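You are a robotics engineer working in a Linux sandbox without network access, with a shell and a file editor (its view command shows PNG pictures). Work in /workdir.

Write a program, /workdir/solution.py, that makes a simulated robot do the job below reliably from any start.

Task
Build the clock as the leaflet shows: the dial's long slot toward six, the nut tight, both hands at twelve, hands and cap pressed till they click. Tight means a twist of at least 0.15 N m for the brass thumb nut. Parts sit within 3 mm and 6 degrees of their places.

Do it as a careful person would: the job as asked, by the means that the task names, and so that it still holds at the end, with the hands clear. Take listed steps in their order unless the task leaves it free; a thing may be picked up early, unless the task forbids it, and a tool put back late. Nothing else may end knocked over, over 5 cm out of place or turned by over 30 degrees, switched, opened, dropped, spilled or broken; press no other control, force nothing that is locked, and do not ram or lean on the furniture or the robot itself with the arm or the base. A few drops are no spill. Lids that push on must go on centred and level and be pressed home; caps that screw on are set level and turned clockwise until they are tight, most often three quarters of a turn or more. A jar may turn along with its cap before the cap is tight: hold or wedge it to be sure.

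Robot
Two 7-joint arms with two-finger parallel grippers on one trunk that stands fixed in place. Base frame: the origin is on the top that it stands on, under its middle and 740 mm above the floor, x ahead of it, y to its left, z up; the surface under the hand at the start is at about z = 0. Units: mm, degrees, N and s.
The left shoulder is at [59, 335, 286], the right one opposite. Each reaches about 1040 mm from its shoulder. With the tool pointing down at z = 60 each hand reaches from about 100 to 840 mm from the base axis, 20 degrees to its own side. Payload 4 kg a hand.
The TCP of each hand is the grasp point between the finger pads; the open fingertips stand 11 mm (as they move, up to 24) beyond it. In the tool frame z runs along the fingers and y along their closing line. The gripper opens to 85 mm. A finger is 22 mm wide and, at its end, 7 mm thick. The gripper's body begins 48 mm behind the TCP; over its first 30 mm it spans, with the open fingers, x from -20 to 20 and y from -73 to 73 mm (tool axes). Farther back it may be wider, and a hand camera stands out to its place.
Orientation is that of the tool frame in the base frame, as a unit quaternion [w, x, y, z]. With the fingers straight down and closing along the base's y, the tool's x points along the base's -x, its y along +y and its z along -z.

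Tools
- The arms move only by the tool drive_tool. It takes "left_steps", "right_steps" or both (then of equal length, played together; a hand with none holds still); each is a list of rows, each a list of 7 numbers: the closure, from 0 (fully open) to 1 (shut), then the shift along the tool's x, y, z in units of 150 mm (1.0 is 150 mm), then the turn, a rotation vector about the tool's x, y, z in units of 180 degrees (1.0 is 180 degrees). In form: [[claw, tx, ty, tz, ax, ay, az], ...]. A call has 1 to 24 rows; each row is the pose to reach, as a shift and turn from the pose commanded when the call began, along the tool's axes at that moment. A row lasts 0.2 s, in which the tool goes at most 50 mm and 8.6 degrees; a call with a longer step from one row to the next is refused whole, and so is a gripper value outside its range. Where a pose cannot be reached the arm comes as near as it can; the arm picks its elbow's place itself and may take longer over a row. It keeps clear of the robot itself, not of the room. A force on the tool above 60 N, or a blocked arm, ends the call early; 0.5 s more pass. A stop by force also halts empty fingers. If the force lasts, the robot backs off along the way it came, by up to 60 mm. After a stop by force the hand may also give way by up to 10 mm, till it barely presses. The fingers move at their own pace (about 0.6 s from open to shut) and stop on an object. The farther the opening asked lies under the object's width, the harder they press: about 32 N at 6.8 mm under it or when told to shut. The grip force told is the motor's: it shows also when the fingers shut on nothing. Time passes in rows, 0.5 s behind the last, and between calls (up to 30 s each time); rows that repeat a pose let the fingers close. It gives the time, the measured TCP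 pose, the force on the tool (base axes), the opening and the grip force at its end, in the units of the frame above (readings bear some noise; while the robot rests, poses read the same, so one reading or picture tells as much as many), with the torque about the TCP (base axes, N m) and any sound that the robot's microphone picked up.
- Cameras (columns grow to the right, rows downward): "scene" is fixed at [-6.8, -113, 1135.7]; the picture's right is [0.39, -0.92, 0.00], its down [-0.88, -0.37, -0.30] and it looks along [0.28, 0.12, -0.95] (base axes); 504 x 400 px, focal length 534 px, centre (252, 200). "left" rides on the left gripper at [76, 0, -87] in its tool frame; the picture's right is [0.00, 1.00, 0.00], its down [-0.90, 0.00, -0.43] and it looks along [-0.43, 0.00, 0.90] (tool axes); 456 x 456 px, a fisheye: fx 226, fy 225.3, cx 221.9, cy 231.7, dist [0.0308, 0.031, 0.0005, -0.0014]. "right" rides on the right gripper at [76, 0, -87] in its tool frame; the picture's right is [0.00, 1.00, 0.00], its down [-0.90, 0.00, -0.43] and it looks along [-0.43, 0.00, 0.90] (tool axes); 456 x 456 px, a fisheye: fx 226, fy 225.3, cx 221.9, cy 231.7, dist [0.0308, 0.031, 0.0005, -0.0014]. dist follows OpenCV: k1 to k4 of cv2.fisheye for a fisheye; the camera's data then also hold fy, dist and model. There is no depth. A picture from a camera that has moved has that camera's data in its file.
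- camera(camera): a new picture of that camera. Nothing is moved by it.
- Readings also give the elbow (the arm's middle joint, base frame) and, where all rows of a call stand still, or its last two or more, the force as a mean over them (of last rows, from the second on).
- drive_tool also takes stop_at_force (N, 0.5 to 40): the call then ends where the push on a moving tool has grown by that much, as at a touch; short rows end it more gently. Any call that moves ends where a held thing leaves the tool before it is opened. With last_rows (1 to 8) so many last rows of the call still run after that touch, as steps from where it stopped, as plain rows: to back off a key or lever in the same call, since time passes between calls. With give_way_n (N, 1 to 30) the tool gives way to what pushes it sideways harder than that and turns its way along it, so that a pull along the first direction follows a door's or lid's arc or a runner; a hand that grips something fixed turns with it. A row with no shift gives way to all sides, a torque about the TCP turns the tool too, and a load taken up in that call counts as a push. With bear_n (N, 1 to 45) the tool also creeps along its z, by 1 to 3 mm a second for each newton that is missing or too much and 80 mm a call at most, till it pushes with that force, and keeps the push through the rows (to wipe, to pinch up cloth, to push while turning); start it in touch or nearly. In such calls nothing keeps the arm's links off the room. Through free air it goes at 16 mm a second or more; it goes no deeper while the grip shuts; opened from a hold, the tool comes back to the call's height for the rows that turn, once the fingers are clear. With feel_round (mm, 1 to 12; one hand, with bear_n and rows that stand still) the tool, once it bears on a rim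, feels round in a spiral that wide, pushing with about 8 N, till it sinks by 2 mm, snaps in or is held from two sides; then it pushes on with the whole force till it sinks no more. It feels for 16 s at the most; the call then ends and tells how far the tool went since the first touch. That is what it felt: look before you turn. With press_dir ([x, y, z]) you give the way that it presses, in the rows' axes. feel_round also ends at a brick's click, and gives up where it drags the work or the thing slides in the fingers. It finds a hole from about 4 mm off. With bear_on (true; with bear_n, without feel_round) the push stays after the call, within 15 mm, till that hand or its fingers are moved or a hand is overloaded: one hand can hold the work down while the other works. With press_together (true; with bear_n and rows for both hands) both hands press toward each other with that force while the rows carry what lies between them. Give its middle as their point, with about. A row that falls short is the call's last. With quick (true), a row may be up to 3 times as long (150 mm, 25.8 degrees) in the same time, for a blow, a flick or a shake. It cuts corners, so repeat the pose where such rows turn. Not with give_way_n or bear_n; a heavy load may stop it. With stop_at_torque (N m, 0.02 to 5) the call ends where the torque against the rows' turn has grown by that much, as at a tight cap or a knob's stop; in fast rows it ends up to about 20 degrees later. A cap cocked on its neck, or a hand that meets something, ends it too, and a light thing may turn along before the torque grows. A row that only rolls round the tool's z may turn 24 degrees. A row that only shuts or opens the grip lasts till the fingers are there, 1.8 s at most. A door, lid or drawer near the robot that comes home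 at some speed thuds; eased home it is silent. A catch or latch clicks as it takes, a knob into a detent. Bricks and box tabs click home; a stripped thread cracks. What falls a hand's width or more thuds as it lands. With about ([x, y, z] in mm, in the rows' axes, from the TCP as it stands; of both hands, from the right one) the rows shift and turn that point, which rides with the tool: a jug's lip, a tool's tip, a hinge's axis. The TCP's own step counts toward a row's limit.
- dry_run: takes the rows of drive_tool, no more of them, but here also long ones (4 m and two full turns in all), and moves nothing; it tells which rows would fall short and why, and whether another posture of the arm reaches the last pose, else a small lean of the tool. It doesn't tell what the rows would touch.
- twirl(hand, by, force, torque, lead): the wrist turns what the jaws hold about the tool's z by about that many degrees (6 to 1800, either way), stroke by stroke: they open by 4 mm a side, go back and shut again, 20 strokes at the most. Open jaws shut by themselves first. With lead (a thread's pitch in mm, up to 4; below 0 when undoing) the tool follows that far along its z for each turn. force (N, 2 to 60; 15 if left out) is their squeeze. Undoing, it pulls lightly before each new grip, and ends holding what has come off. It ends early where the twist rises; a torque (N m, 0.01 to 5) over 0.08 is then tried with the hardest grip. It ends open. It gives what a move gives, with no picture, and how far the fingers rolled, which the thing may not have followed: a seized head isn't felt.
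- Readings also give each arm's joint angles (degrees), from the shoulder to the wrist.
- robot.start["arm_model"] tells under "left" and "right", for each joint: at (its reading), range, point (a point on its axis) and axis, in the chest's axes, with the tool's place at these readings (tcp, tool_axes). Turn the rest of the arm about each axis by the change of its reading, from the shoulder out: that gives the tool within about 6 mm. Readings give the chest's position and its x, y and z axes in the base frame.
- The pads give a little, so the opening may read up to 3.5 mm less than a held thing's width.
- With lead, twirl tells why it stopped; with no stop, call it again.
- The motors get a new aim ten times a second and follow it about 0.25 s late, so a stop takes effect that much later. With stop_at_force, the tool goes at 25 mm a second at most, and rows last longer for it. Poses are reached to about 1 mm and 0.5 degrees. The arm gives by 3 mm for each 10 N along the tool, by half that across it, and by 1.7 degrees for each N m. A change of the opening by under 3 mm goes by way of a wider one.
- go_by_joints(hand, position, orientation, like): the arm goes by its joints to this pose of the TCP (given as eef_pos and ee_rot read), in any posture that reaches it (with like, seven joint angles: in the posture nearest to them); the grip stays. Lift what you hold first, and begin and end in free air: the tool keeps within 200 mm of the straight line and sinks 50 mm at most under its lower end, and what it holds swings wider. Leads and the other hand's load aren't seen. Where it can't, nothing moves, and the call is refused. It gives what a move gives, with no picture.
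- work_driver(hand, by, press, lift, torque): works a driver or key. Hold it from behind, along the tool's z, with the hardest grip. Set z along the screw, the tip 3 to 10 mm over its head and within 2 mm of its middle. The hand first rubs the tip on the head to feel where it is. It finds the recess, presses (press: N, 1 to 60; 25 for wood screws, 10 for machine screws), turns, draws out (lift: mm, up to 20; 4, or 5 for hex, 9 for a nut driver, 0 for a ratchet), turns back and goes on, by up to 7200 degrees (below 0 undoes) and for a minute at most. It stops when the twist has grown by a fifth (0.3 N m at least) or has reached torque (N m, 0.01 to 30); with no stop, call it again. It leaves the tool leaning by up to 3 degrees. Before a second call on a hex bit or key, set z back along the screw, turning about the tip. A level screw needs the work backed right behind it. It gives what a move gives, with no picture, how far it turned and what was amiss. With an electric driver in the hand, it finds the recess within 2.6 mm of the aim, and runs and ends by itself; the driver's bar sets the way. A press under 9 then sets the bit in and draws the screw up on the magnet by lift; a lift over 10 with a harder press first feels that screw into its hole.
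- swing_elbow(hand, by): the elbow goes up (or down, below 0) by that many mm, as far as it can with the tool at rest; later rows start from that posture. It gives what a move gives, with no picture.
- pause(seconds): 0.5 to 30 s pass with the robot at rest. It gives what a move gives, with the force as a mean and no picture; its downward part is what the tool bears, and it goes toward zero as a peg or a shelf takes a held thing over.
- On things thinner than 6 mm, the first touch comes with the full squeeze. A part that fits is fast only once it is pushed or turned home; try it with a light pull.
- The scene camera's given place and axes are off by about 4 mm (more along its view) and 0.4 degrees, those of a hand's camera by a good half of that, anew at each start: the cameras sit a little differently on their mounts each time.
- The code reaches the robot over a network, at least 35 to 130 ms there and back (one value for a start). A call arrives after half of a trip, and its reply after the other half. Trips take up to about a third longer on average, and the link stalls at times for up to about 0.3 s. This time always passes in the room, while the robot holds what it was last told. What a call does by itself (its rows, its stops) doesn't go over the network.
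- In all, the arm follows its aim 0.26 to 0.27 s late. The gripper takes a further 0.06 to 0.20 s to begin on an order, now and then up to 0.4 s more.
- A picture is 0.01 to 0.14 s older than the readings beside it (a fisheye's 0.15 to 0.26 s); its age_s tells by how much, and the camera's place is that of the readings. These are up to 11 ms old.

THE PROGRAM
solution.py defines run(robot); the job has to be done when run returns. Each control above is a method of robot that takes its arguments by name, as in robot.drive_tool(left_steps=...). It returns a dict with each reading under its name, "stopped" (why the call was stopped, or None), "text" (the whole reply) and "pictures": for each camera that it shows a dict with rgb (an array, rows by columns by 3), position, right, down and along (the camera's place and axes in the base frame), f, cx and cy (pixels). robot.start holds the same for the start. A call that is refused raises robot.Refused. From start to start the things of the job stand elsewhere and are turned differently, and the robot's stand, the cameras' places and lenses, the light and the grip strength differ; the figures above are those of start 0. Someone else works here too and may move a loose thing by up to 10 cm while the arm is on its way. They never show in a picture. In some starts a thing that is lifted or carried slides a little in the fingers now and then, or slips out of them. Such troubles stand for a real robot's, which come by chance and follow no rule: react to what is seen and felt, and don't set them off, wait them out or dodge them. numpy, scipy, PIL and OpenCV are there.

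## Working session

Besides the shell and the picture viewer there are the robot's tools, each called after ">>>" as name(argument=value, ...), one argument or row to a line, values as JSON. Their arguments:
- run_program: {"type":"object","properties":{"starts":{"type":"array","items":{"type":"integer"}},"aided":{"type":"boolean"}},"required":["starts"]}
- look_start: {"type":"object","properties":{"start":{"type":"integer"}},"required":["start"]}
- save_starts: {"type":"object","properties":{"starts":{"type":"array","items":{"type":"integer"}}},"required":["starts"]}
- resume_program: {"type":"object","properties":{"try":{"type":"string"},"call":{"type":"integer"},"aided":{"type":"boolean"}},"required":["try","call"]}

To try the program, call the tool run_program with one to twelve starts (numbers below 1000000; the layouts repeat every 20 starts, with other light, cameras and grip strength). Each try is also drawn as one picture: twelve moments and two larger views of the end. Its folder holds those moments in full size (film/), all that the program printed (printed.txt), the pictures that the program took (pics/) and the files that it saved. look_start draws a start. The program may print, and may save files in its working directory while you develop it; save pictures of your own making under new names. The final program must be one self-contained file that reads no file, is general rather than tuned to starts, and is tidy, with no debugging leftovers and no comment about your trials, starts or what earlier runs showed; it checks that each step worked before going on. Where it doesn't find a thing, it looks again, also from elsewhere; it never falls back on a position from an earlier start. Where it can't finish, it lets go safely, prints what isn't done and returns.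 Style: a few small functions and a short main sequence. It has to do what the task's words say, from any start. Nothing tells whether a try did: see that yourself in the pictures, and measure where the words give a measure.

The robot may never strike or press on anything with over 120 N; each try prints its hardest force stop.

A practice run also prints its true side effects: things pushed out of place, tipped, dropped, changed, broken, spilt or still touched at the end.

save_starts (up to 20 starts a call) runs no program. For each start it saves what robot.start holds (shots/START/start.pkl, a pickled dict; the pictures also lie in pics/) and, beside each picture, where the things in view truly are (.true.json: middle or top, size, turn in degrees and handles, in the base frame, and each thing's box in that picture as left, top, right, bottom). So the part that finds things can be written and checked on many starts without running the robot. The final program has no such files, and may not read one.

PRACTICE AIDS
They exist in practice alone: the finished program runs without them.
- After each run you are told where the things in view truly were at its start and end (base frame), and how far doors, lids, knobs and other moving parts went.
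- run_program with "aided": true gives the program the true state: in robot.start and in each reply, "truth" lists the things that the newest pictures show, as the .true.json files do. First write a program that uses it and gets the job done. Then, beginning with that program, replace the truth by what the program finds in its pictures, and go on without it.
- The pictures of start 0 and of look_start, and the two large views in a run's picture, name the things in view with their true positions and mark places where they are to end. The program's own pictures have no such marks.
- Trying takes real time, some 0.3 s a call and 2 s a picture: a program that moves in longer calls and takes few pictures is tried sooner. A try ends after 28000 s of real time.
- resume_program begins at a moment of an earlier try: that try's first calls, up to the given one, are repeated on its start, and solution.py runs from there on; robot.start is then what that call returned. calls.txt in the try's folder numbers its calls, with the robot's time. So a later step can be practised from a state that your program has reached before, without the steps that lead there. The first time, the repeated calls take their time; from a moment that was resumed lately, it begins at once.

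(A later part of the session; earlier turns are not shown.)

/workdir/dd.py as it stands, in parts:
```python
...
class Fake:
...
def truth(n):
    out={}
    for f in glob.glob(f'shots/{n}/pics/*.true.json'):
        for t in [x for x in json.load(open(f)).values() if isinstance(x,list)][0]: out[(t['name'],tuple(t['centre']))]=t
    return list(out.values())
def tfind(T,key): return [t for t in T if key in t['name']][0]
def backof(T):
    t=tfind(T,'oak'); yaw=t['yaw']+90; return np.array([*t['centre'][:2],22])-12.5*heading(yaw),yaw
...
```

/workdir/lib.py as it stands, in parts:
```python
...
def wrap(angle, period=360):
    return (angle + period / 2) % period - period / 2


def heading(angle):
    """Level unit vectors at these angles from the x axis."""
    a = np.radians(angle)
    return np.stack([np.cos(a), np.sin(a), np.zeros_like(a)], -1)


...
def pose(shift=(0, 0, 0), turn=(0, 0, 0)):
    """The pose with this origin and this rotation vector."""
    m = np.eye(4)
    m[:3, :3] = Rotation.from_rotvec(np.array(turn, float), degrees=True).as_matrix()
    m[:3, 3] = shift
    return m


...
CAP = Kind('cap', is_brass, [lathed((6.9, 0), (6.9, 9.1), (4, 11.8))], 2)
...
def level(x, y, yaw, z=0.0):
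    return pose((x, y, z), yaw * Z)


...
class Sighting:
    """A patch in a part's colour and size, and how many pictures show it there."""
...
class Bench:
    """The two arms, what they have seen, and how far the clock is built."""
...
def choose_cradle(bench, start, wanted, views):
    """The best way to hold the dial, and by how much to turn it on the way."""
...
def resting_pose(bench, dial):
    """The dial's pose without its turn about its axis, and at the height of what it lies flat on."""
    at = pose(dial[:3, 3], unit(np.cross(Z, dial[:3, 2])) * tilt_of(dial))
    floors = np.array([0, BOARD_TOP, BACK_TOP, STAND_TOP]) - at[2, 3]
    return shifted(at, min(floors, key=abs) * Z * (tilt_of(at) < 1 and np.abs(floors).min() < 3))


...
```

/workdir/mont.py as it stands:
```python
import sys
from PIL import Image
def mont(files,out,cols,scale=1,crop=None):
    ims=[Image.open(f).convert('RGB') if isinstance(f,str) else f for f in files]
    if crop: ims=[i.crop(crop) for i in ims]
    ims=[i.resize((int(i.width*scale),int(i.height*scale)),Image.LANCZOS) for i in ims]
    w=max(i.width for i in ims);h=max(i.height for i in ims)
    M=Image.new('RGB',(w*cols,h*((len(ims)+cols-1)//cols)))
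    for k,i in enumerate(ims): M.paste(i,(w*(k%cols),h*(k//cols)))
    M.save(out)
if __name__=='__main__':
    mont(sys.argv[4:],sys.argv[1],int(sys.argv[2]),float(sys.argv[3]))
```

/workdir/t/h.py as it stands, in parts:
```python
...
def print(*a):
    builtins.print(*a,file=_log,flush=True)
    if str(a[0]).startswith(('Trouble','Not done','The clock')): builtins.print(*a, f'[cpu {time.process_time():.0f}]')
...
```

```bash
cd /workdir && cat src/i_steps.py src/j_main.py; cat t/h.py; cat build.py; cat dd.py
```

```text
# ---------------------------------------------------------------- the dial

CRADLE_WIDTH, CRADLE_DEPTH = 66, 7
STAND_TOP, THREAD_TOP = 36.0, 47.0


def cradle(side, lean, gap=0.0):
    """The pose, from the dial's foot, of an open hand whose finger edges take its rim from one side.

    Leaning fingers reach under the dial and bear it; upright ones pinch a dial that lies flat.
    """
    touch = heading(side) * (np.sqrt(DIAL_RADIUS ** 2 - CRADLE_WIDTH ** 2 / 4) + gap)
    if lean:
        return aimed(pointing(side, lean, side), touch, (11, 0, tip_reach(CRADLE_WIDTH) - CRADLE_DEPTH))
    return aimed(pointing(side + 180), touch, (-11, 0, tip_reach(CRADLE_WIDTH) + 0.8))


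@dataclass
class Cradle:
    """Both hands about the dial: each one's side and lean, and how far they stand off its rim."""
    hands: dict
    gap: float = 0.0

    def poses(self, at, more=0.0):
        return {arm: at @ cradle(side, lean, self.gap + more) for arm, (side, lean) in self.hands.items()}

    @property
    def squeeze(self):
        left, right = self.hands
        return (left.read('contact_force') - right.read('contact_force')) @ unit(left.tool[:3, 3] - right.tool[:3, 3])

    @property
    def hang(self):
        """How far the fingers reach under the dial."""
        return max(heading(lean)[:2] @ (CRADLE_DEPTH, 22) for _, lean in self.hands.values())


def dial_stops(bench, start, turn):
    """The poses through which the cradle goes, from above the dial's stand down to the back."""
    end = level(*bench.back[:2, 3], turn)
    return np.array([shifted(start, 60 * Z), start, shifted(end, 90 * Z), shifted(end, 40 * Z)])


def choose_cradle(bench, start, wanted, views):
    """The best way to hold the dial, and by how much to turn it on the way."""
    options = grid(range(0, 205, 5), (0, 15, 22, 30, 37))
    skew = np.abs(options[:, None, 0] - options[:, 0])
    solids = [s for s in bench.solids() if s[4] != DIAL_RADIUS + 2] + boards(views, start[:3, 3], 112, 8)
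    sides = [options, options + (180, 0)]
    poses = [np.array([cradle(*option, 5) for option in side]) for side in sides]
    costs = np.where(options[:, 1], options[:, 1] / 5, 12) + np.abs(options[:, 0] - 105) / 30
    costs = [costs + crowding(start @ hand, CRADLE_WIDTH, solids, 0) + bench.chance.random(len(options)) * bench.setbacks
             for hand in poses]
    turns = np.array([np.clip(wanted, -30, 30), 0, -20, 20, -40, 40, -60, 60, -80, 80])
    totals = []
    for turn in turns:
        left, right = (effort(arm, dial_stops(bench, start, turn) @ hand[:, None]) + cost
                       for arm, hand, cost in zip(bench.arms, poses, costs))
        totals.append(left[:, None] + right + np.where(skew <= 20, skew / 3, np.inf) + abs(turn) / 8 + 3 * (turn != wanted))
    if not np.isfinite(np.min(totals)):
        raise Trouble('the hands have no room beside the dial')
    k, *picks = np.unravel_index(np.argmin(totals), np.shape(totals))
    return Cradle({arm: side[i] for arm, side, i in zip(bench.arms, sides, picks)}), turns[k]


def see_dial(bench, arm, near):
    """The pose of the dial that lies about here, or None; and the two pictures taken of it."""
    views = two_looks(bench, arm, near, 45)
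    return measure_dial(views, near), views


def is_on_shaft(bench, dial):
    return dial is not None and norm(dial[:3, 3] - bench.back[:3, 3] - HUB_TOP * Z) < 4


def resting_pose(bench, dial):
    """The dial's pose without its turn about its axis, and at the height of what it lies flat on."""
    at = pose(dial[:3, 3], unit(np.cross(Z, dial[:3, 2])) * tilt_of(dial))
    floors = np.array([0, BOARD_TOP, BACK_TOP, STAND_TOP]) - at[2, 3]
    return shifted(at, min(floors, key=abs) * Z * (tilt_of(at) < 1 and np.abs(floors).min() < 3))


def close_cradle(bench, hands, start, turn):
    """Brings both hands down beside the dial and together till they bear on its rim."""
    for arm in bench.arms[::-1]:
        arm.open(CRADLE_WIDTH)
        route = [hands.poses(stop, 35 * (k == 0))[arm] for k, stop in enumerate(dial_stops(bench, start, turn))]
        go(arm, [route], 0, bench.solids())
    move(hands.poses(start @ pose(20 * Z), 8), 15, stop_at_force=6)
    move(hands.poses(start, 8), 2, stop_at_force=4)
    if any(arm.miss(goal) > 3 for arm, goal in hands.poses(start, 8).items()):
        raise Trouble('the fingers met something beside the dial')
    for hands.gap in np.arange(1.5, -8, -0.7):
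        move(hands.poses(start), 4)
        if hands.squeeze > 11:
            return
    raise Trouble('the dial is not between the hands')


def carry_dial(hands, start, end):
    """Takes the cradle to another pose, in steps so short that its hands stay as far apart."""
    change = inverse(start) @ end
    for share in np.linspace(0, 1, 2 + int(norm(turn_of(change)) / 8))[1:]:
        move(hands.poses(start @ pose(change[:3, 3] * share, turn_of(change) * share)), 15)
    print('   squeeze', hands.squeeze)  # DEBUG
    if hands.squeeze < 3:
        raise Trouble('the dial slipped from the hands')


def line_up_dial(bench, hands, at, grip):
    """Holds the dial over the shaft and measures both; returns the cradle's pose that centres it."""
    for _ in range(4):
        above = level(*bench.back[:2, 3], bearing(at[:3, 0]), SHAFT_TOP + 10)
        carry_dial(hands, at, shifted(above, 10 * Z))
        carry_dial(hands, above, above)
        views = [arm.look() for arm in bench.arms]
        held, share = fit_pose(views, dial_outline, above @ grip, (5, 5, 1, 1, 1, 5), reaches=(6, 4, 2, 1.5))
        print('   held dial', held[:3, 3] - above[:3, 3], turn_of(held), round(share, 2))  # DEBUG
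        for view in views:
            view.blank(view.free, apply(held, DISC * 1.02))
        if see_back(bench, views):
            error = wrap(bearing(bench.back[:3, 0]) - bearing(held[:3, 0]))
            centre = bench.back[:3, 3] + above[:3, 3] - held[:3, 3]
            return level(*centre[:2], bearing(above[:3, 0]) + error * (abs(error) < 8))
        at = shifted(above, 50 * Z)
        carry_dial(hands, above, at)
        found = sight_back([arm.look() for arm in bench.arms], [])
        if found is not None:
            bench.back = found @ level(0, 0, 30 * np.round(bearing((inverse(found) @ bench.back)[:3, 0]) / 30))
    raise Trouble('the back is not to be seen under the dial')


def fit_dial(bench):
    """Lifts the dial from its stand with both hands and lets it down over the shaft."""
    if bench.setbacks:
        find_dial(bench)
    dial, views = see_dial(bench, bench.take(nearest_arm(bench, bench.dial[:3, 3])), bench.dial[:3, 3])
    if dial is None:
        raise Trouble('the dial is not where it was')
    bench.dial, bench.dial_is_on = dial, is_on_shaft(bench, dial)
    if bench.dial_is_on:
        return
    start = resting_pose(bench, dial)
    bench.notice(views, start[:3, 3], 160)
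    hands, turn = choose_cradle(bench, start, wrap(bearing(bench.back[:3, 0]) - bearing(dial[:3, 0])), views)
    print('   cradle', list(hands.hands.values()), turn)  # DEBUG
    close_cradle(bench, hands, start, turn)
    move(hands.poses(shifted(start, 14 * Z)), 4)
    way = [shifted(start, 14 * Z), shifted(start, 45 * Z), level(*start[:2, 3], 0, 90), level(*bench.back[:2, 3], turn, 90)]
    for here, there in itertools.pairwise(way):
        carry_dial(hands, here, there)
    seat = line_up_dial(bench, hands, way[-1], aimed(inverse(start) @ dial, np.zeros(3)))
    move(hands.poses(shifted(seat, (SHAFT_TOP + 4) * Z)), 4)
    offset = lower(hands.poses(shifted(seat, (THREAD_TOP - 3) * Z)), 1.2, 4, 1)
    if offset is not None:
        seat = shifted(seat, offset + max(HUB_TOP, BACK_TOP + hands.hang + 1) * Z)
        move(hands.poses(seat), 1, stop_at_force=4)
    seat = bench.arms[0].aim @ inverse(hands.poses(np.eye(4))[bench.arms[0]])
    move(hands.poses(seat, 2.5), 1)
    open_both(bench)
    move(hands.poses(shifted(seat, 3 * Z), 12), 3)
    move(hands.poses(shifted(seat, 80 * Z), 35), 20)
    arm = bench.take(clock_arm(bench))
    find_back(bench, arm)
    dial_error(bench, arm)
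    bench.dial_is_on = True


def open_both(bench):
    for arm in bench.arms:
        arm.claw = 0.0
    drive({arm: [[0] * 7] for arm in bench.arms})


def dial_error(bench, arm):
    """By how much the dial on the shaft has to turn to have its long slot toward six."""
    dial, views = see_dial(bench, arm, bench.back[:3, 3] + HUB_TOP * Z)
    if not see_back(bench, views):
        find_back(bench, arm)
        dial, views = see_dial(bench, arm, bench.back[:3, 3] + HUB_TOP * Z)
        see_back(bench, views)
    if not is_on_shaft(bench, dial):
        raise Trouble('the dial is not on the shaft')
    return wrap(bearing(bench.back[:3, 0]) - bearing(dial[:3, 0]))


def spin_dial(bench, arm, by):
    """Turns the dial on the shaft with two fingertips."""
    arm.open(CRADLE_WIDTH)
    face = bench.back[:3, 3] + DIAL_TOP * Z
    tools = aimed(SPINS @ pointing(0), face, (0, 0, tip_reach(CRADLE_WIDTH)))
    routes = np.stack([shifted(tools, 40 * Z), tools @ pose(turn=-by / 2 * Z), tools @ pose(turn=-by * Z)], 1)
    tool = tools[go(arm, routes, 0, bench.solids())]
    arm.line(shifted(tool, 4 * Z), 10, stop_at_force=5)
    arm.line(shifted(tool, -4 * Z), 0.5, stop_at_force=3)
    arm.line(shifted(arm.aim, -1.7 * Z))
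    print('   spin', round(by, 1), arm.tool[2, 3] - tool[2, 3], arm.read('contact_force'))  # DEBUG
    arm.line(arm.aim @ pose(turn=-by * Z))
    print('   spun', arm.read('contact_force'), arm.read('ft_torque'))  # DEBUG
    arm.line(shifted(arm.aim, 40 * Z), 10)


def set_dial(bench):
    """Turns the dial till its long slot points to six."""
    arm = bench.take(clock_arm(bench))
    for _ in range(8):
        error = dial_error(bench, arm)
        if abs(error) < 2:
            return
        spin_dial(bench, arm, np.clip(error + np.sign(error), -80, 80))
    raise Trouble('the dial does not turn to its place')


# ---------------------------------------------------------------- nut, beads, hands and cap

NUT_START, PITCH, TIGHT = 45.5, 1.25, 0.2
MEETS = {HOUR: 54.5, MINUTE: 66.3, CAP: 66.3}
HOME = {NUT: DIAL_TOP, HOUR: 47.9, MINUTE: 54.3, CAP: 61.0}


def see_on_shaft(bench, arm, kind):
    """The pose, in the back's frame, of this part on the shaft; None if it isn't there."""
    foot = (HOME[kind] + 3) * Z
    for _ in range(3):
        views = two_looks(bench, arm, bench.back[:3, 3] + foot + kind.middle, 10)
        if see_back(bench, views):
            attitudes = bench.back @ upright_attitudes(kind)
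            poses, scores = match(kind, views, apply(bench.back, foot + kind.centre), attitudes, 14 if kind.has_blade else 3)
            at, share = refine(kind, views, poses[scores.argmax()])
            at = inverse(bench.back) @ at
            print('   on shaft', kind.name, at[:3, 3], bearing(at[:3, 0]).round(1), round(share, 2), round(float(scores.max()), 2))  # DEBUG
            return at if share > 0.4 and scores.max() > 0.4 and norm(at[:2, 3]) < 2.5 and at[2, 3] > HOME[kind] - 2 else None
        find_back(bench, arm)
    raise Trouble('the back is not to be seen')


def reach_on_shaft(bench, arm, kind, at, spins):
    """Brings the open fingers down about a part on the shaft."""
    arm.open(2 * kind.radius + SLACK)
    tools = bench.back @ pose(at[2, 3] * Z) @ spins @ grasp(bearing(at[:3, 0]), 0, kind.tips + 1, 0, 2 * kind.radius)
    arm.line(tools[go(arm, from_above(tools), 0, bench.solids())], 2, stop_at_force=4)


def screw(arm, turns):
    """Turns the nut clockwise by whole turns, or back; tells whether it came tight."""
    for _ in range(abs(turns)):
        way = int(np.sign(turns))
        reply = arm.call('twirl', hand=arm.name, by=360 * way, force=15, torque=TIGHT if way > 0 else 1, lead=PITCH * way)
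        arm.aim, arm.claw = arm.tool, 1 - arm.width / 85
        print('   twirl', arm.tool[:3, 3], arm.read('ft_torque'), reply['stopped'])  # DEBUG
        if reply['stopped']:
            break
    let_go(arm)
    return 'torque' in str(reply['stopped'])


def start_nut(bench):
    """Sets the nut on the thread and gives it a first turn."""
    if not (bench.setbacks and see_on_shaft(bench, bench.take(clock_arm(bench)), NUT) is not None):
        seats = shifted(SPINS, NUT_START * Z)
        arm = fetch(bench, NUT, seats)
        tool = line_up(bench, arm, seats, 32)
        arm.line(shifted(tool, 24 * Z), 5)
        if lower({arm: shifted(tool, -0.5 * Z)}, 1, 4, 2) is None:
            raise Trouble('the nut does not go over the shaft')
        arm.held = None
        arm.open(arm.width + 7)
        arm.line(aimed(pointing(bearing(-tool[:3, 0])), bench.back[:3, 3] + arm.aim[2, 3] * Z))
        screw(arm, 1)
        if see_on_shaft(bench, arm, NUT) is None:
            raise Trouble('the nut is not on the shaft')
    bench.mounted.append(NUT)


def tighten_nut(bench):
    """Screws the nut down till it is tight; where the dial has turned with it, loosens it and begins again."""
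    arm = bench.take(clock_arm(bench))
    tight = False
    for _ in range(6):
        nut = see_on_shaft(bench, arm, NUT)
        if nut is None:
            raise Trouble('the nut is not on the shaft')
        tight = tight and nut[2, 3] < DIAL_TOP + 2
        if tight and abs(dial_error(bench, arm)) < 4:
            return
        reach_on_shaft(bench, arm, NUT, nut, SPINS)
        if tight:
            screw(arm, -1)
            set_dial(bench)
        tight = not tight and screw(bench.take(arm), int(max(nut[2, 3] - DIAL_TOP, 0) / PITCH) + 2)
    raise Trouble('the nut does not come tight')


def is_in_socket(bench, arm, hour, *views):
    """Whether this hour's bead stands in its socket: seen in a given picture, or else from other sides."""
    kind, views = NUMERALS[hour], list(views)
    for k in range(3):
        if len(views) == k:
            views.append(look_at(arm, apply(bench.back, SOCKETS[hour] + BACK_TOP * Z), bench.solids(), others=views))
        if not see_back(bench, views[-1:]):
            find_back(bench, arm)
            continue
        seat = bench.back @ pose(SOCKETS[hour] + SOCKET_FLOOR * Z)
        poses, scores = match(kind, views[-1:], apply(seat, kind.centre), seat[None], 8, 0)
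        print('   socket', hour, (poses[0] - seat)[:2, 3], round(float(scores[0]), 2))  # DEBUG
        if scores[0] > 0.55 and norm((poses[0] - seat)[:2, 3]) < 2.5:
            return True
    return False


def fit_bead(bench, hour):
    kind = NUMERALS[hour]
    if bench.setbacks and is_in_socket(bench, bench.take(clock_arm(bench)), hour):
        return bench.filled.append(hour)
    seats = shifted(SPINS, SOCKETS[hour] + SOCKET_FLOOR * Z)
    arm = fetch(bench, kind, seats)
    tool = line_up(bench, arm, seats, 30)
    arm.line(shifted(tool, 10 * Z), 4, stop_at_force=6)
    if lower({arm: tool}, 1.2, 8, 3) is None:
        raise Trouble(f'the {kind.name} does not go into its socket')
    let_go(arm, 40)
    if not is_in_socket(bench, arm, hour, arm.look()):
        raise Trouble(f'the {kind.name} is not in its socket')
    bench.filled.append(hour)


def press(bench, arm, lowest, hardest):
    """Pushes down in small steps till a part clicks, the tool is this low or the push this hard."""
    while not bench.clicked and arm.aim[2, 3] > lowest and arm.read('contact_force')[2] < hardest:
        if arm.line(shifted(arm.aim, -0.7 * Z)):
            break
        print('    press', round(arm.tool[2, 3] - lowest, 1), arm.read('contact_force'))  # DEBUG


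def thread_on(bench, kind):
    """Puts a hand or the cap over the end of its shaft and pushes it down."""
    seats = shifted(SPINS[:1 if kind.has_blade else None], HOME[kind] * Z)
    arm = fetch(bench, kind, seats)
    tool = line_up(bench, arm, seats, 78 - HOME[kind])
    arm.line(shifted(tool, (SHAFT_TOP + 3 - HOME[kind]) * Z), 5)
    if lower({arm: shifted(tool, max(MEETS[kind] - 4 - HOME[kind], 2.3) * Z)}, 0.8, 2.5, 1.3) is None:
        raise Trouble(f'the {kind.name} does not go over its shaft')
    press(bench, arm, tool[2, 3] - 6, 14)
    let_go(arm)


def press_home(bench, arm, kind, at):
    """Presses a part on the shaft down with the fingertips, one on each side of the pin."""
    arm.open(7)
    top = bench.back[:3, 3] + (HOME[kind] + kind.height) * Z
    tools = aimed(SPINS @ pointing(0), top, (0, 0, tip_reach(7)))
    tool = tools[go(arm, from_above(tools), 0, bench.solids())]
    arm.line(shifted(tool, (at[2, 3] - HOME[kind] + 3) * Z), 3, stop_at_force=4)
    press(bench, arm, tool[2, 3] - 10, 22)
    arm.line(shifted(arm.aim, 45 * Z), 10)


def turn_hand(bench, arm, kind, at):
    """Turns a clock hand on its shaft to twelve."""
    reach_on_shaft(bench, arm, kind, at, turned([-15, 0, 15, 165, 180, 195], [0], [0]))
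    arm.open(0)
    arm.line(arm.aim @ pose(turn=bearing(at[:3, 0]) * Z))
    let_go(arm)


def fit_on_shaft(bench, kind):
    """Fits a clock hand or the cap, and mends its angle and its seat till both are right."""
    if not bench.setbacks:
        bench.shared['sounds'] = ''
    if not bench.setbacks or see_on_shaft(bench, bench.take(clock_arm(bench)), kind) is None:
        thread_on(bench, kind)
    arm = bench.take(clock_arm(bench))
    for _ in range(5):
        at = see_on_shaft(bench, arm, kind)
        if at is None:
            raise Trouble(f'the {kind.name} is not on the shaft')
        if abs(bearing(at[:3, 0])) > 3.5:
            turn_hand(bench, arm, kind, at)
        elif not bench.clicked or at[2, 3] > HOME[kind] + 2:
            press_home(bench, arm, kind, at)
        else:
            return bench.mounted.append(kind)
    raise Trouble(f'the {kind.name} does not click home at twelve')


# ---------------------------------------------------------------- the whole job

def free_hands(bench):
    """Lifts the hands off the work and puts down what they still hold."""
    for arm in bench.arms:
        if arm.held is None or arm.width < 2:
            arm.held = None
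            arm.open(max(arm.width + 6, 20))
    move({arm: shifted(arm.aim, np.clip(130 - arm.aim[2, 3], 0, 70) * Z) for arm in bench.arms}, 8)
    for arm in bench.arms:
        if arm.held:
            set_down(bench, bench.take(arm), *resting_places(bench, arm.held.kind, arm.tool @ arm.held.grip))


def persist(bench, step, *arguments):
    """Does a step; after trouble, frees the hands, looks over the table and begins it anew."""
    for bench.setbacks in range(7):
        try:
            if bench.setbacks:
                free_hands(bench)
            if bench.setbacks and bench.sightings:
                survey(bench)
                bench.notice(bench.overviews)
            step(bench, *arguments)
            return True
        except (Trouble, bench.arms[0].robot.Refused) as trouble:
            print(f'Trouble: {trouble}.')
    return False


def stand_clear(bench):
    free_hands(bench)
    for arm in bench.arms:
        park(arm, bench.solids())


STEPS = [('finding the parts', get_bearings),
         ('the dial on the shaft', fit_dial),
         ('the long slot toward six', set_dial),
         ('the nut on the thread', start_nut),
         ('the nut tight', tighten_nut),
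         *[(f'the {NUMERALS[hour].name} at {hour or 12}', fit_bead, hour) for hour in (0, 3, 6, 9, 1, 2, 4, 5, 7, 8, 10, 11)],
         *[(f'the {kind.name}', fit_on_shaft, kind) for kind in (HOUR, MINUTE, CAP)]]


def run(robot):
    bench = Bench(robot)
    left = list(STEPS)
    while left and persist(bench, *left[0][1:]):
        print('== done', left[0][0], bench.shared['reply']['time'])  # DEBUG
        left.pop(0)
    persist(bench, stand_clear)
    print('Not done: ' + ', '.join(step[0] for step in left) + '.' if left else 'The clock is built.')
import builtins, time
np.set_printoptions(precision=1,suppress=True,linewidth=160)
_log=open('log.txt','a')
def print(*a):
    builtins.print(*a,file=_log,flush=True)
    if str(a[0]).startswith(('Trouble','Not done','The clock')): builtins.print(*a, f'[cpu {time.process_time():.0f}]')
def tr(a,key): print([(t['name'],t['centre'],t['yaw'],t['tilt']) for t in a.shared['reply'].get('truth',[]) if key in t['name']])
import sys,glob
src=''.join(open(f).read() for f in sorted(glob.glob('src/*.py')))
open('lib.py','w').write(src)
for f in sys.argv[1:]: src+='\n\n'+open(f).read()
open('solution.py','w').write(src)
import json,glob,numpy as np
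from PIL import Image, ImageDraw
from lib import *
from mont import mont
np.set_printoptions(precision=2,suppress=True,linewidth=160)
CAMF=np.eye(4); CAMF[:3,3]=CAMERA; CAMF[:3,:3]=np.array([[0,1,0],[-.9026,0,-.4305],[-.4305,0,.9026]]).T
def loadpic(f,mount=None,width=85):
    c=json.load(open(f[:-4]+'.json')); c['rgb']=np.array(Image.open(f).convert('RGB'))
    v=View(c,np.zeros(6) if mount is None else mount,None,width); v.tool=v.given@inverse(CAMF); v.file=f; return v
def run9(s):
    d=f'data/009_start{s}'; log=json.load(open(d+'/log.json')); fs=sorted(glob.glob(d+'/pics/*.png'))[3:]
    assert len(fs)==len(log)
    M={'left':np.zeros(6),'right':np.zeros(6)}; out=[]
    for f,l in zip(fs,log):
        v=loadpic(f,M[l[1]]); v.tag,v.arm,v.target,v.tool=l[0],l[1],np.array(l[3]),np.array(l[4]); v.width=85 if v.tag in('over','cal','dial') else 32; out.append(v)
    return out
def img(v): return Image.fromarray(np.clip(v.rgb if hasattr(v,'rgb') else v,0,255).astype(np.uint8))
def overlay(v,pts,scale=2,crop=None,col='red'):
    im=img(v); 
    if crop is None: crop=(0,0,im.width,im.height)
    im=im.crop(crop); im=im.resize((im.width*scale,im.height*scale),Image.BICUBIC); D=ImageDraw.Draw(im)
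    for p,c in (pts if isinstance(pts,list) else [(pts,col)]):
        for x,y in np.reshape(p,(-1,2)):
            x=(x+.5-crop[0])*scale;y=(y+.5-crop[1])*scale; D.point([x,y],fill=c); D.point([x+1,y],fill=c)
    return im
def around(v,p,half):
    u=v.project(np.array(p,float)).round().astype(int); return (u[0]-half,u[1]-half,u[0]+half,u[1]+half)
import pickle
class Fake:
    def __init__(s,n):
        s.start=pickle.load(open(f'shots/{n}/start.pkl','rb'))
        s.sh={'reply':s.start}; s.L=Arm(s,'left',s.sh); s.R=Arm(s,'right',s.sh)
def truth(n):
    out={}
    for f in glob.glob(f'shots/{n}/pics/*.true.json'):
        for t in [x for x in json.load(open(f)).values() if isinstance(x,list)][0]: out[(t['name'],tuple(t['centre']))]=t
    return list(out.values())
def tfind(T,key): return [t for t in T if key in t['name']][0]
def backof(T):
    t=tfind(T,'oak'); yaw=t['yaw']+90; return np.array([*t['centre'][:2],22])-12.5*heading(yaw),yaw
def calibrate(views,back): return fit_pose(views, back_outline, back, (*FLAT, 3, 3, 3, 0.25, 0.25, 0.1), reaches=(8, 6, 4, 2, 1.5))
def cal9(s):
    V=run9(s); out={}
    for arm in('left','right'):
        C=[v for v in V if v.arm==arm and v.tag=='cal']; B=[spot_back(v) for v in C]
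        C=[v for v,b in zip(C,B) if b is not None and norm(b[:2,3]-B[-1][:2,3])<15]
        b,q=calibrate(C,B[-1]); b,m=turned_to_twelve(C,b); out[arm]=(b,q,m)
    return V,out
KD=dict(orange=ORANGE,blue=BLUE_BEAD,green=GREEN,nut=NUT,cap=CAP,hour=HOUR,minute=MINUTE)
def showfit(v,k,at,half=26,scale=4,near=None):
    if at is None: return overlay(v,[],scale,around(v,near,half))
    return overlay(v,[(v.project(apply(at,k.outline(v,at)[0])),'cyan')],scale,around(v,apply(at,(k.points.max(0)+k.points.min(0))/2),half))
import re
def views_of(d,width=30):
    M={a:np.array(eval(m)) for a,m in re.findall(r'cal (\w+) (\[[^\]]*\])',open(d+'/log.txt').read())}
    V=[loadpic(f,M['left' if 'left' in f else 'right'],width) for f in sorted(glob.glob(d+'/pics/*.png'),key=lambda f:int(f.split('/')[-1].split('_')[0])) if 'scene' not in f]
    for v in V: v.n=int(v.file.split('/')[-1].split('_')[0])
    return V
def tri(obs):
    A=np.zeros((3,3));b=np.zeros(3)
    for v,u in obs:
        r=v.rays(np.array(u,float)); P=np.eye(3)-np.outer(r,r); A+=P; b+=P@v.origin
    return np.linalg.solve(A,b)
```

```bash
cd /workdir && cat t/c1.py; cat t/ts.py; cat ed.py; ls runs | tail; free -m; df -h . | tail -1
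```

```text
import sys; sys.path.insert(0,'.')
from dd import *
import time
for n in range(20):
    F=Fake(n); B=Bench(F); T=truth(n)
    try:
        c,yaw=backof(T); d=tfind(T,'dial')
    except Exception as e: print(n,'no truth'); continue
    B.back=level(*c[:2],yaw); B.stand=level(*d['centre'][:2],0,36)
    if n==0: B.sightings=[Sighting(CAP,np.array([342,-319,10.]),[],2)]
    t=time.time(); h,turn=choose_cradle(B,B.stand,wrap(yaw-d['yaw']-90))
    print(n,c[:2].round(),round(yaw),B.stand[:2,3].round(),list(h.hands.values()),turn,round(time.time()-t,1))
import sys,time; sys.path.insert(0,'.')
from dd import *
import lib
from parts_px import approx
for s in (0,6,8,15,17,18):
    V,c=cal9(s); O=[v for v in V if v.tag=='over']; f=Fake(s); B=Bench(f); lib.DEBUG.clear(); t0=time.time()
    B.back=best_sighting(O,spot_back,back_outline); B.stand=best_sighting(O,spot_dial,dial_outline); print(s,lib.DEBUG,round(time.time()-t0,1))
    B.back=turned_to_twelve(O,B.back)[0]
    D=[v for v in V if v.tag=='dial']; d,q=fit_pose(D,dial_outline,dial_turn(D,B.stand[:3,3]),(5,5,3,.01,.01,5)); print('  dial',d[:3,3],bearing(d[:3,0]).round(1),round(q,2))
    t0=time.time(); B.notice(O); t1=time.time(); T=truth(s); P=approx(s)
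    for k in lib.KINDS:
        tp=[np.array(t['centre']) for t in T if k.name.split()[0] in t['name'] and 'bead' in t['name']] or [P[k.name.split()[0]]]
        S=sorted([x for x in B.sightings if x.kind is k],key=lambda x:-x.likeness)
        print('  ',k.name,' '.join(f"{'*' if min(norm((x.point-p)[:2]) for p in tp)<(45 if k.has_blade else 18) else str(x.point[:2].round().astype(int).tolist())}{x.count}:{x.likeness:.2f}" for x in S[:len(tp)+4]),len(S))
    print('  ',round(t1-t0,1),round(time.time()-t1,1))
import glob
def rep(a,b,f=None,count=1):
    hits=[g for g in ([f] if f else sorted(glob.glob('src/*.py'))) if a in open(g).read()]
    assert len(hits)==1,(len(hits),a[:70])
    s=open(hits[0]).read(); assert count!=1 or s.count(a)==1,(s.count(a),a[:70]); open(hits[0],'w').write(s.replace(a,b))
def fun(name,new):
    """replace a top-level def/class"""
    import re
    for g in sorted(glob.glob('src/*.py')):
        s=open(g).read(); m=re.search(r'^(@dataclass[^\n]*\n)?(def|class) '+name+r'\b.*?(?=^\n\n\S|\Z)',s,re.S|re.M)
        if m: open(g,'w').write(s[:m.start()]+(new.strip('\n')+'\n' if new else '')+s[m.end()+(0 if new else 2):]); return
    raise KeyError(name)
027_start15
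028_start0
028_start1
029_start0
029_start17
029_start2
029_start6
030_start0
031_start0
032_start0
               total        used        free      shared  buff/cache   available
Mem:            3984         369        3263          13         579        3615
Swap:              0           0           0
/dev/vda        252G  2.4G   79G   3% /
```

```bash
cd /workdir && cat > t/c1.py <<'EOF'
import sys; sys.path.insert(0,'.')
from dd import *
import time
def setup(n):
    F=Fake(n); B=Bench(F); T=truth(n)
    c,yaw=backof(T); d=tfind(T,'dial')
    B.back=level(*c[:2],yaw); B.dial=level(*d['centre'][:2],d['yaw']+90,36); B.stand=B.dial[:3,3].copy()
    return B,yaw,d
for n in range(20):
    try: B,yaw,d=setup(n)
    except Exception as e: print(n,'no truth',e); continue
    if n==0: B.sightings=[Sighting(CAP,np.array([342,-319,10.]),[],2)]
    import lib
    lib.boards=lambda *a:[]
    t=time.time(); h,turn=choose_cradle(B,resting_pose(B,B.dial),wrap(yaw-d['yaw']-90),[])
    print(n,B.back[:2,3].round(),round(yaw),B.stand[:2].round(),round(wrap(yaw-d['yaw']-90)),list(h.hands.values()),turn,round(time.time()-t,1))
B,yaw,d=setup(0)
for tilt in (22,):
  for b in range(0,360,45):
    c=B.back[:3,3]+45*heading(b)+50*Z
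    B.dial=pose(c,tilt*heading(b+90))
    try:
        h,turn=choose_cradle(B,resting_pose(B,B.dial),10,[]); print(b,list(h.hands.values()),turn)
    except Trouble as e: print(b,e)
EOF
python3 build.py t/h.py && python3 t/c1.py
```

```text
0 [254. -72.] -8 [ 413. -395.] -8 [array([95., 15.]), array([275.,  15.])] 40.0 0.2
1 [ 352. -130.] 0 [ 395. -438.] 2 [array([105.,  15.]), array([285.,  15.])] 2.0 0.1
2 [293. -95.] 185 [ 363. -395.] -175 [array([105.,  15.]), array([285.,  15.])] 0.0 0.1
3 [ 352. -130.] 0 [ 415. -437.] -1 [array([105.,  15.]), array([285.,  15.])] -1.0 0.1
4 [302. -80.] 0 [ 370. -376.] 0 [array([105.,  15.]), array([285.,  15.])] 0.0 0.1
5 [302. -46.] 0 [ 363. -345.] 0 [array([105.,  15.]), array([285.,  15.])] 0.0 0.2
6 [ 252. -130.] 0 [ 313. -445.] 0 [array([105.,  15.]), array([285.,  15.])] 20.0 0.1
7 [ 352. -180.] 0 [ 413. -495.] 0 [array([105.,  30.]), array([285.,  15.])] 0.0 0.1
8 [ 249. -143.] -3 [ 313. -445.] -3 [array([105.,  15.]), array([285.,  15.])] 20.0 0.1
9 [ 352. -130.] 0 [ 410. -460.] 3 [array([105.,  22.]), array([285.,  15.])] 3.0 0.1
10 [352. -30.] 0 [ 418. -337.] -3 [array([105.,  15.]), array([285.,  15.])] -3.0 0.1
11 [352. -80.] 0 [ 408. -387.] -2 [array([105.,  15.]), array([285.,  15.])] -2.0 0.1
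12 [354. -25.] 0 [ 413. -345.] 0 [array([105.,  15.]), array([285.,  15.])] 0.0 0.1
13 [ 352. -130.] 0 [ 413. -445.] 0 [array([105.,  22.]), array([285.,  15.])] 0.0 0.1
14 [ 352. -130.] 0 [ 414. -441.] 0 [array([105.,  22.]), array([285.,  15.])] 0.0 0.1
15 [ 352. -230.] 0 [ 413. -545.] 0 [array([105.,  37.]), array([285.,  15.])] 0.0 0.1
16 [352. -30.] 0 [ 413. -345.] 0 [array([105.,  15.]), array([285.,  15.])] 0.0 0.1
17 [ 372. -147.] 176 [ 413. -445.] 176 [array([105.,  22.]), array([285.,  15.])] 0.0 0.1
18 [352. -30.] 0 [ 414. -328.] -3 [array([105.,  15.]), array([285.,  15.])] -3.0 0.1
19 [ 352. -130.] 0 [ 413. -445.] 0 [array([105.,  22.]), array([285.,  15.])] 0.0 0.1
0 [array([105.,  15.]), array([285.,   0.])] 10
45 [array([120.,   0.]), array([300.,  15.])] 10
90 [array([195.,  15.]), array([355.,  15.])] 10
135 [array([30., 15.]), array([225.,   0.])] -20
180 the hands have no room beside the dial
225 [array([155.,   0.]), array([335.,  30.])] 10
270 [array([170.,  15.]), array([360.,  15.])] 10
315 [array([135.,  15.]), array([315.,   0.])] 10
```

```bash
cd /workdir && python3 build.py t/h.py
```

```text
(no output)
```

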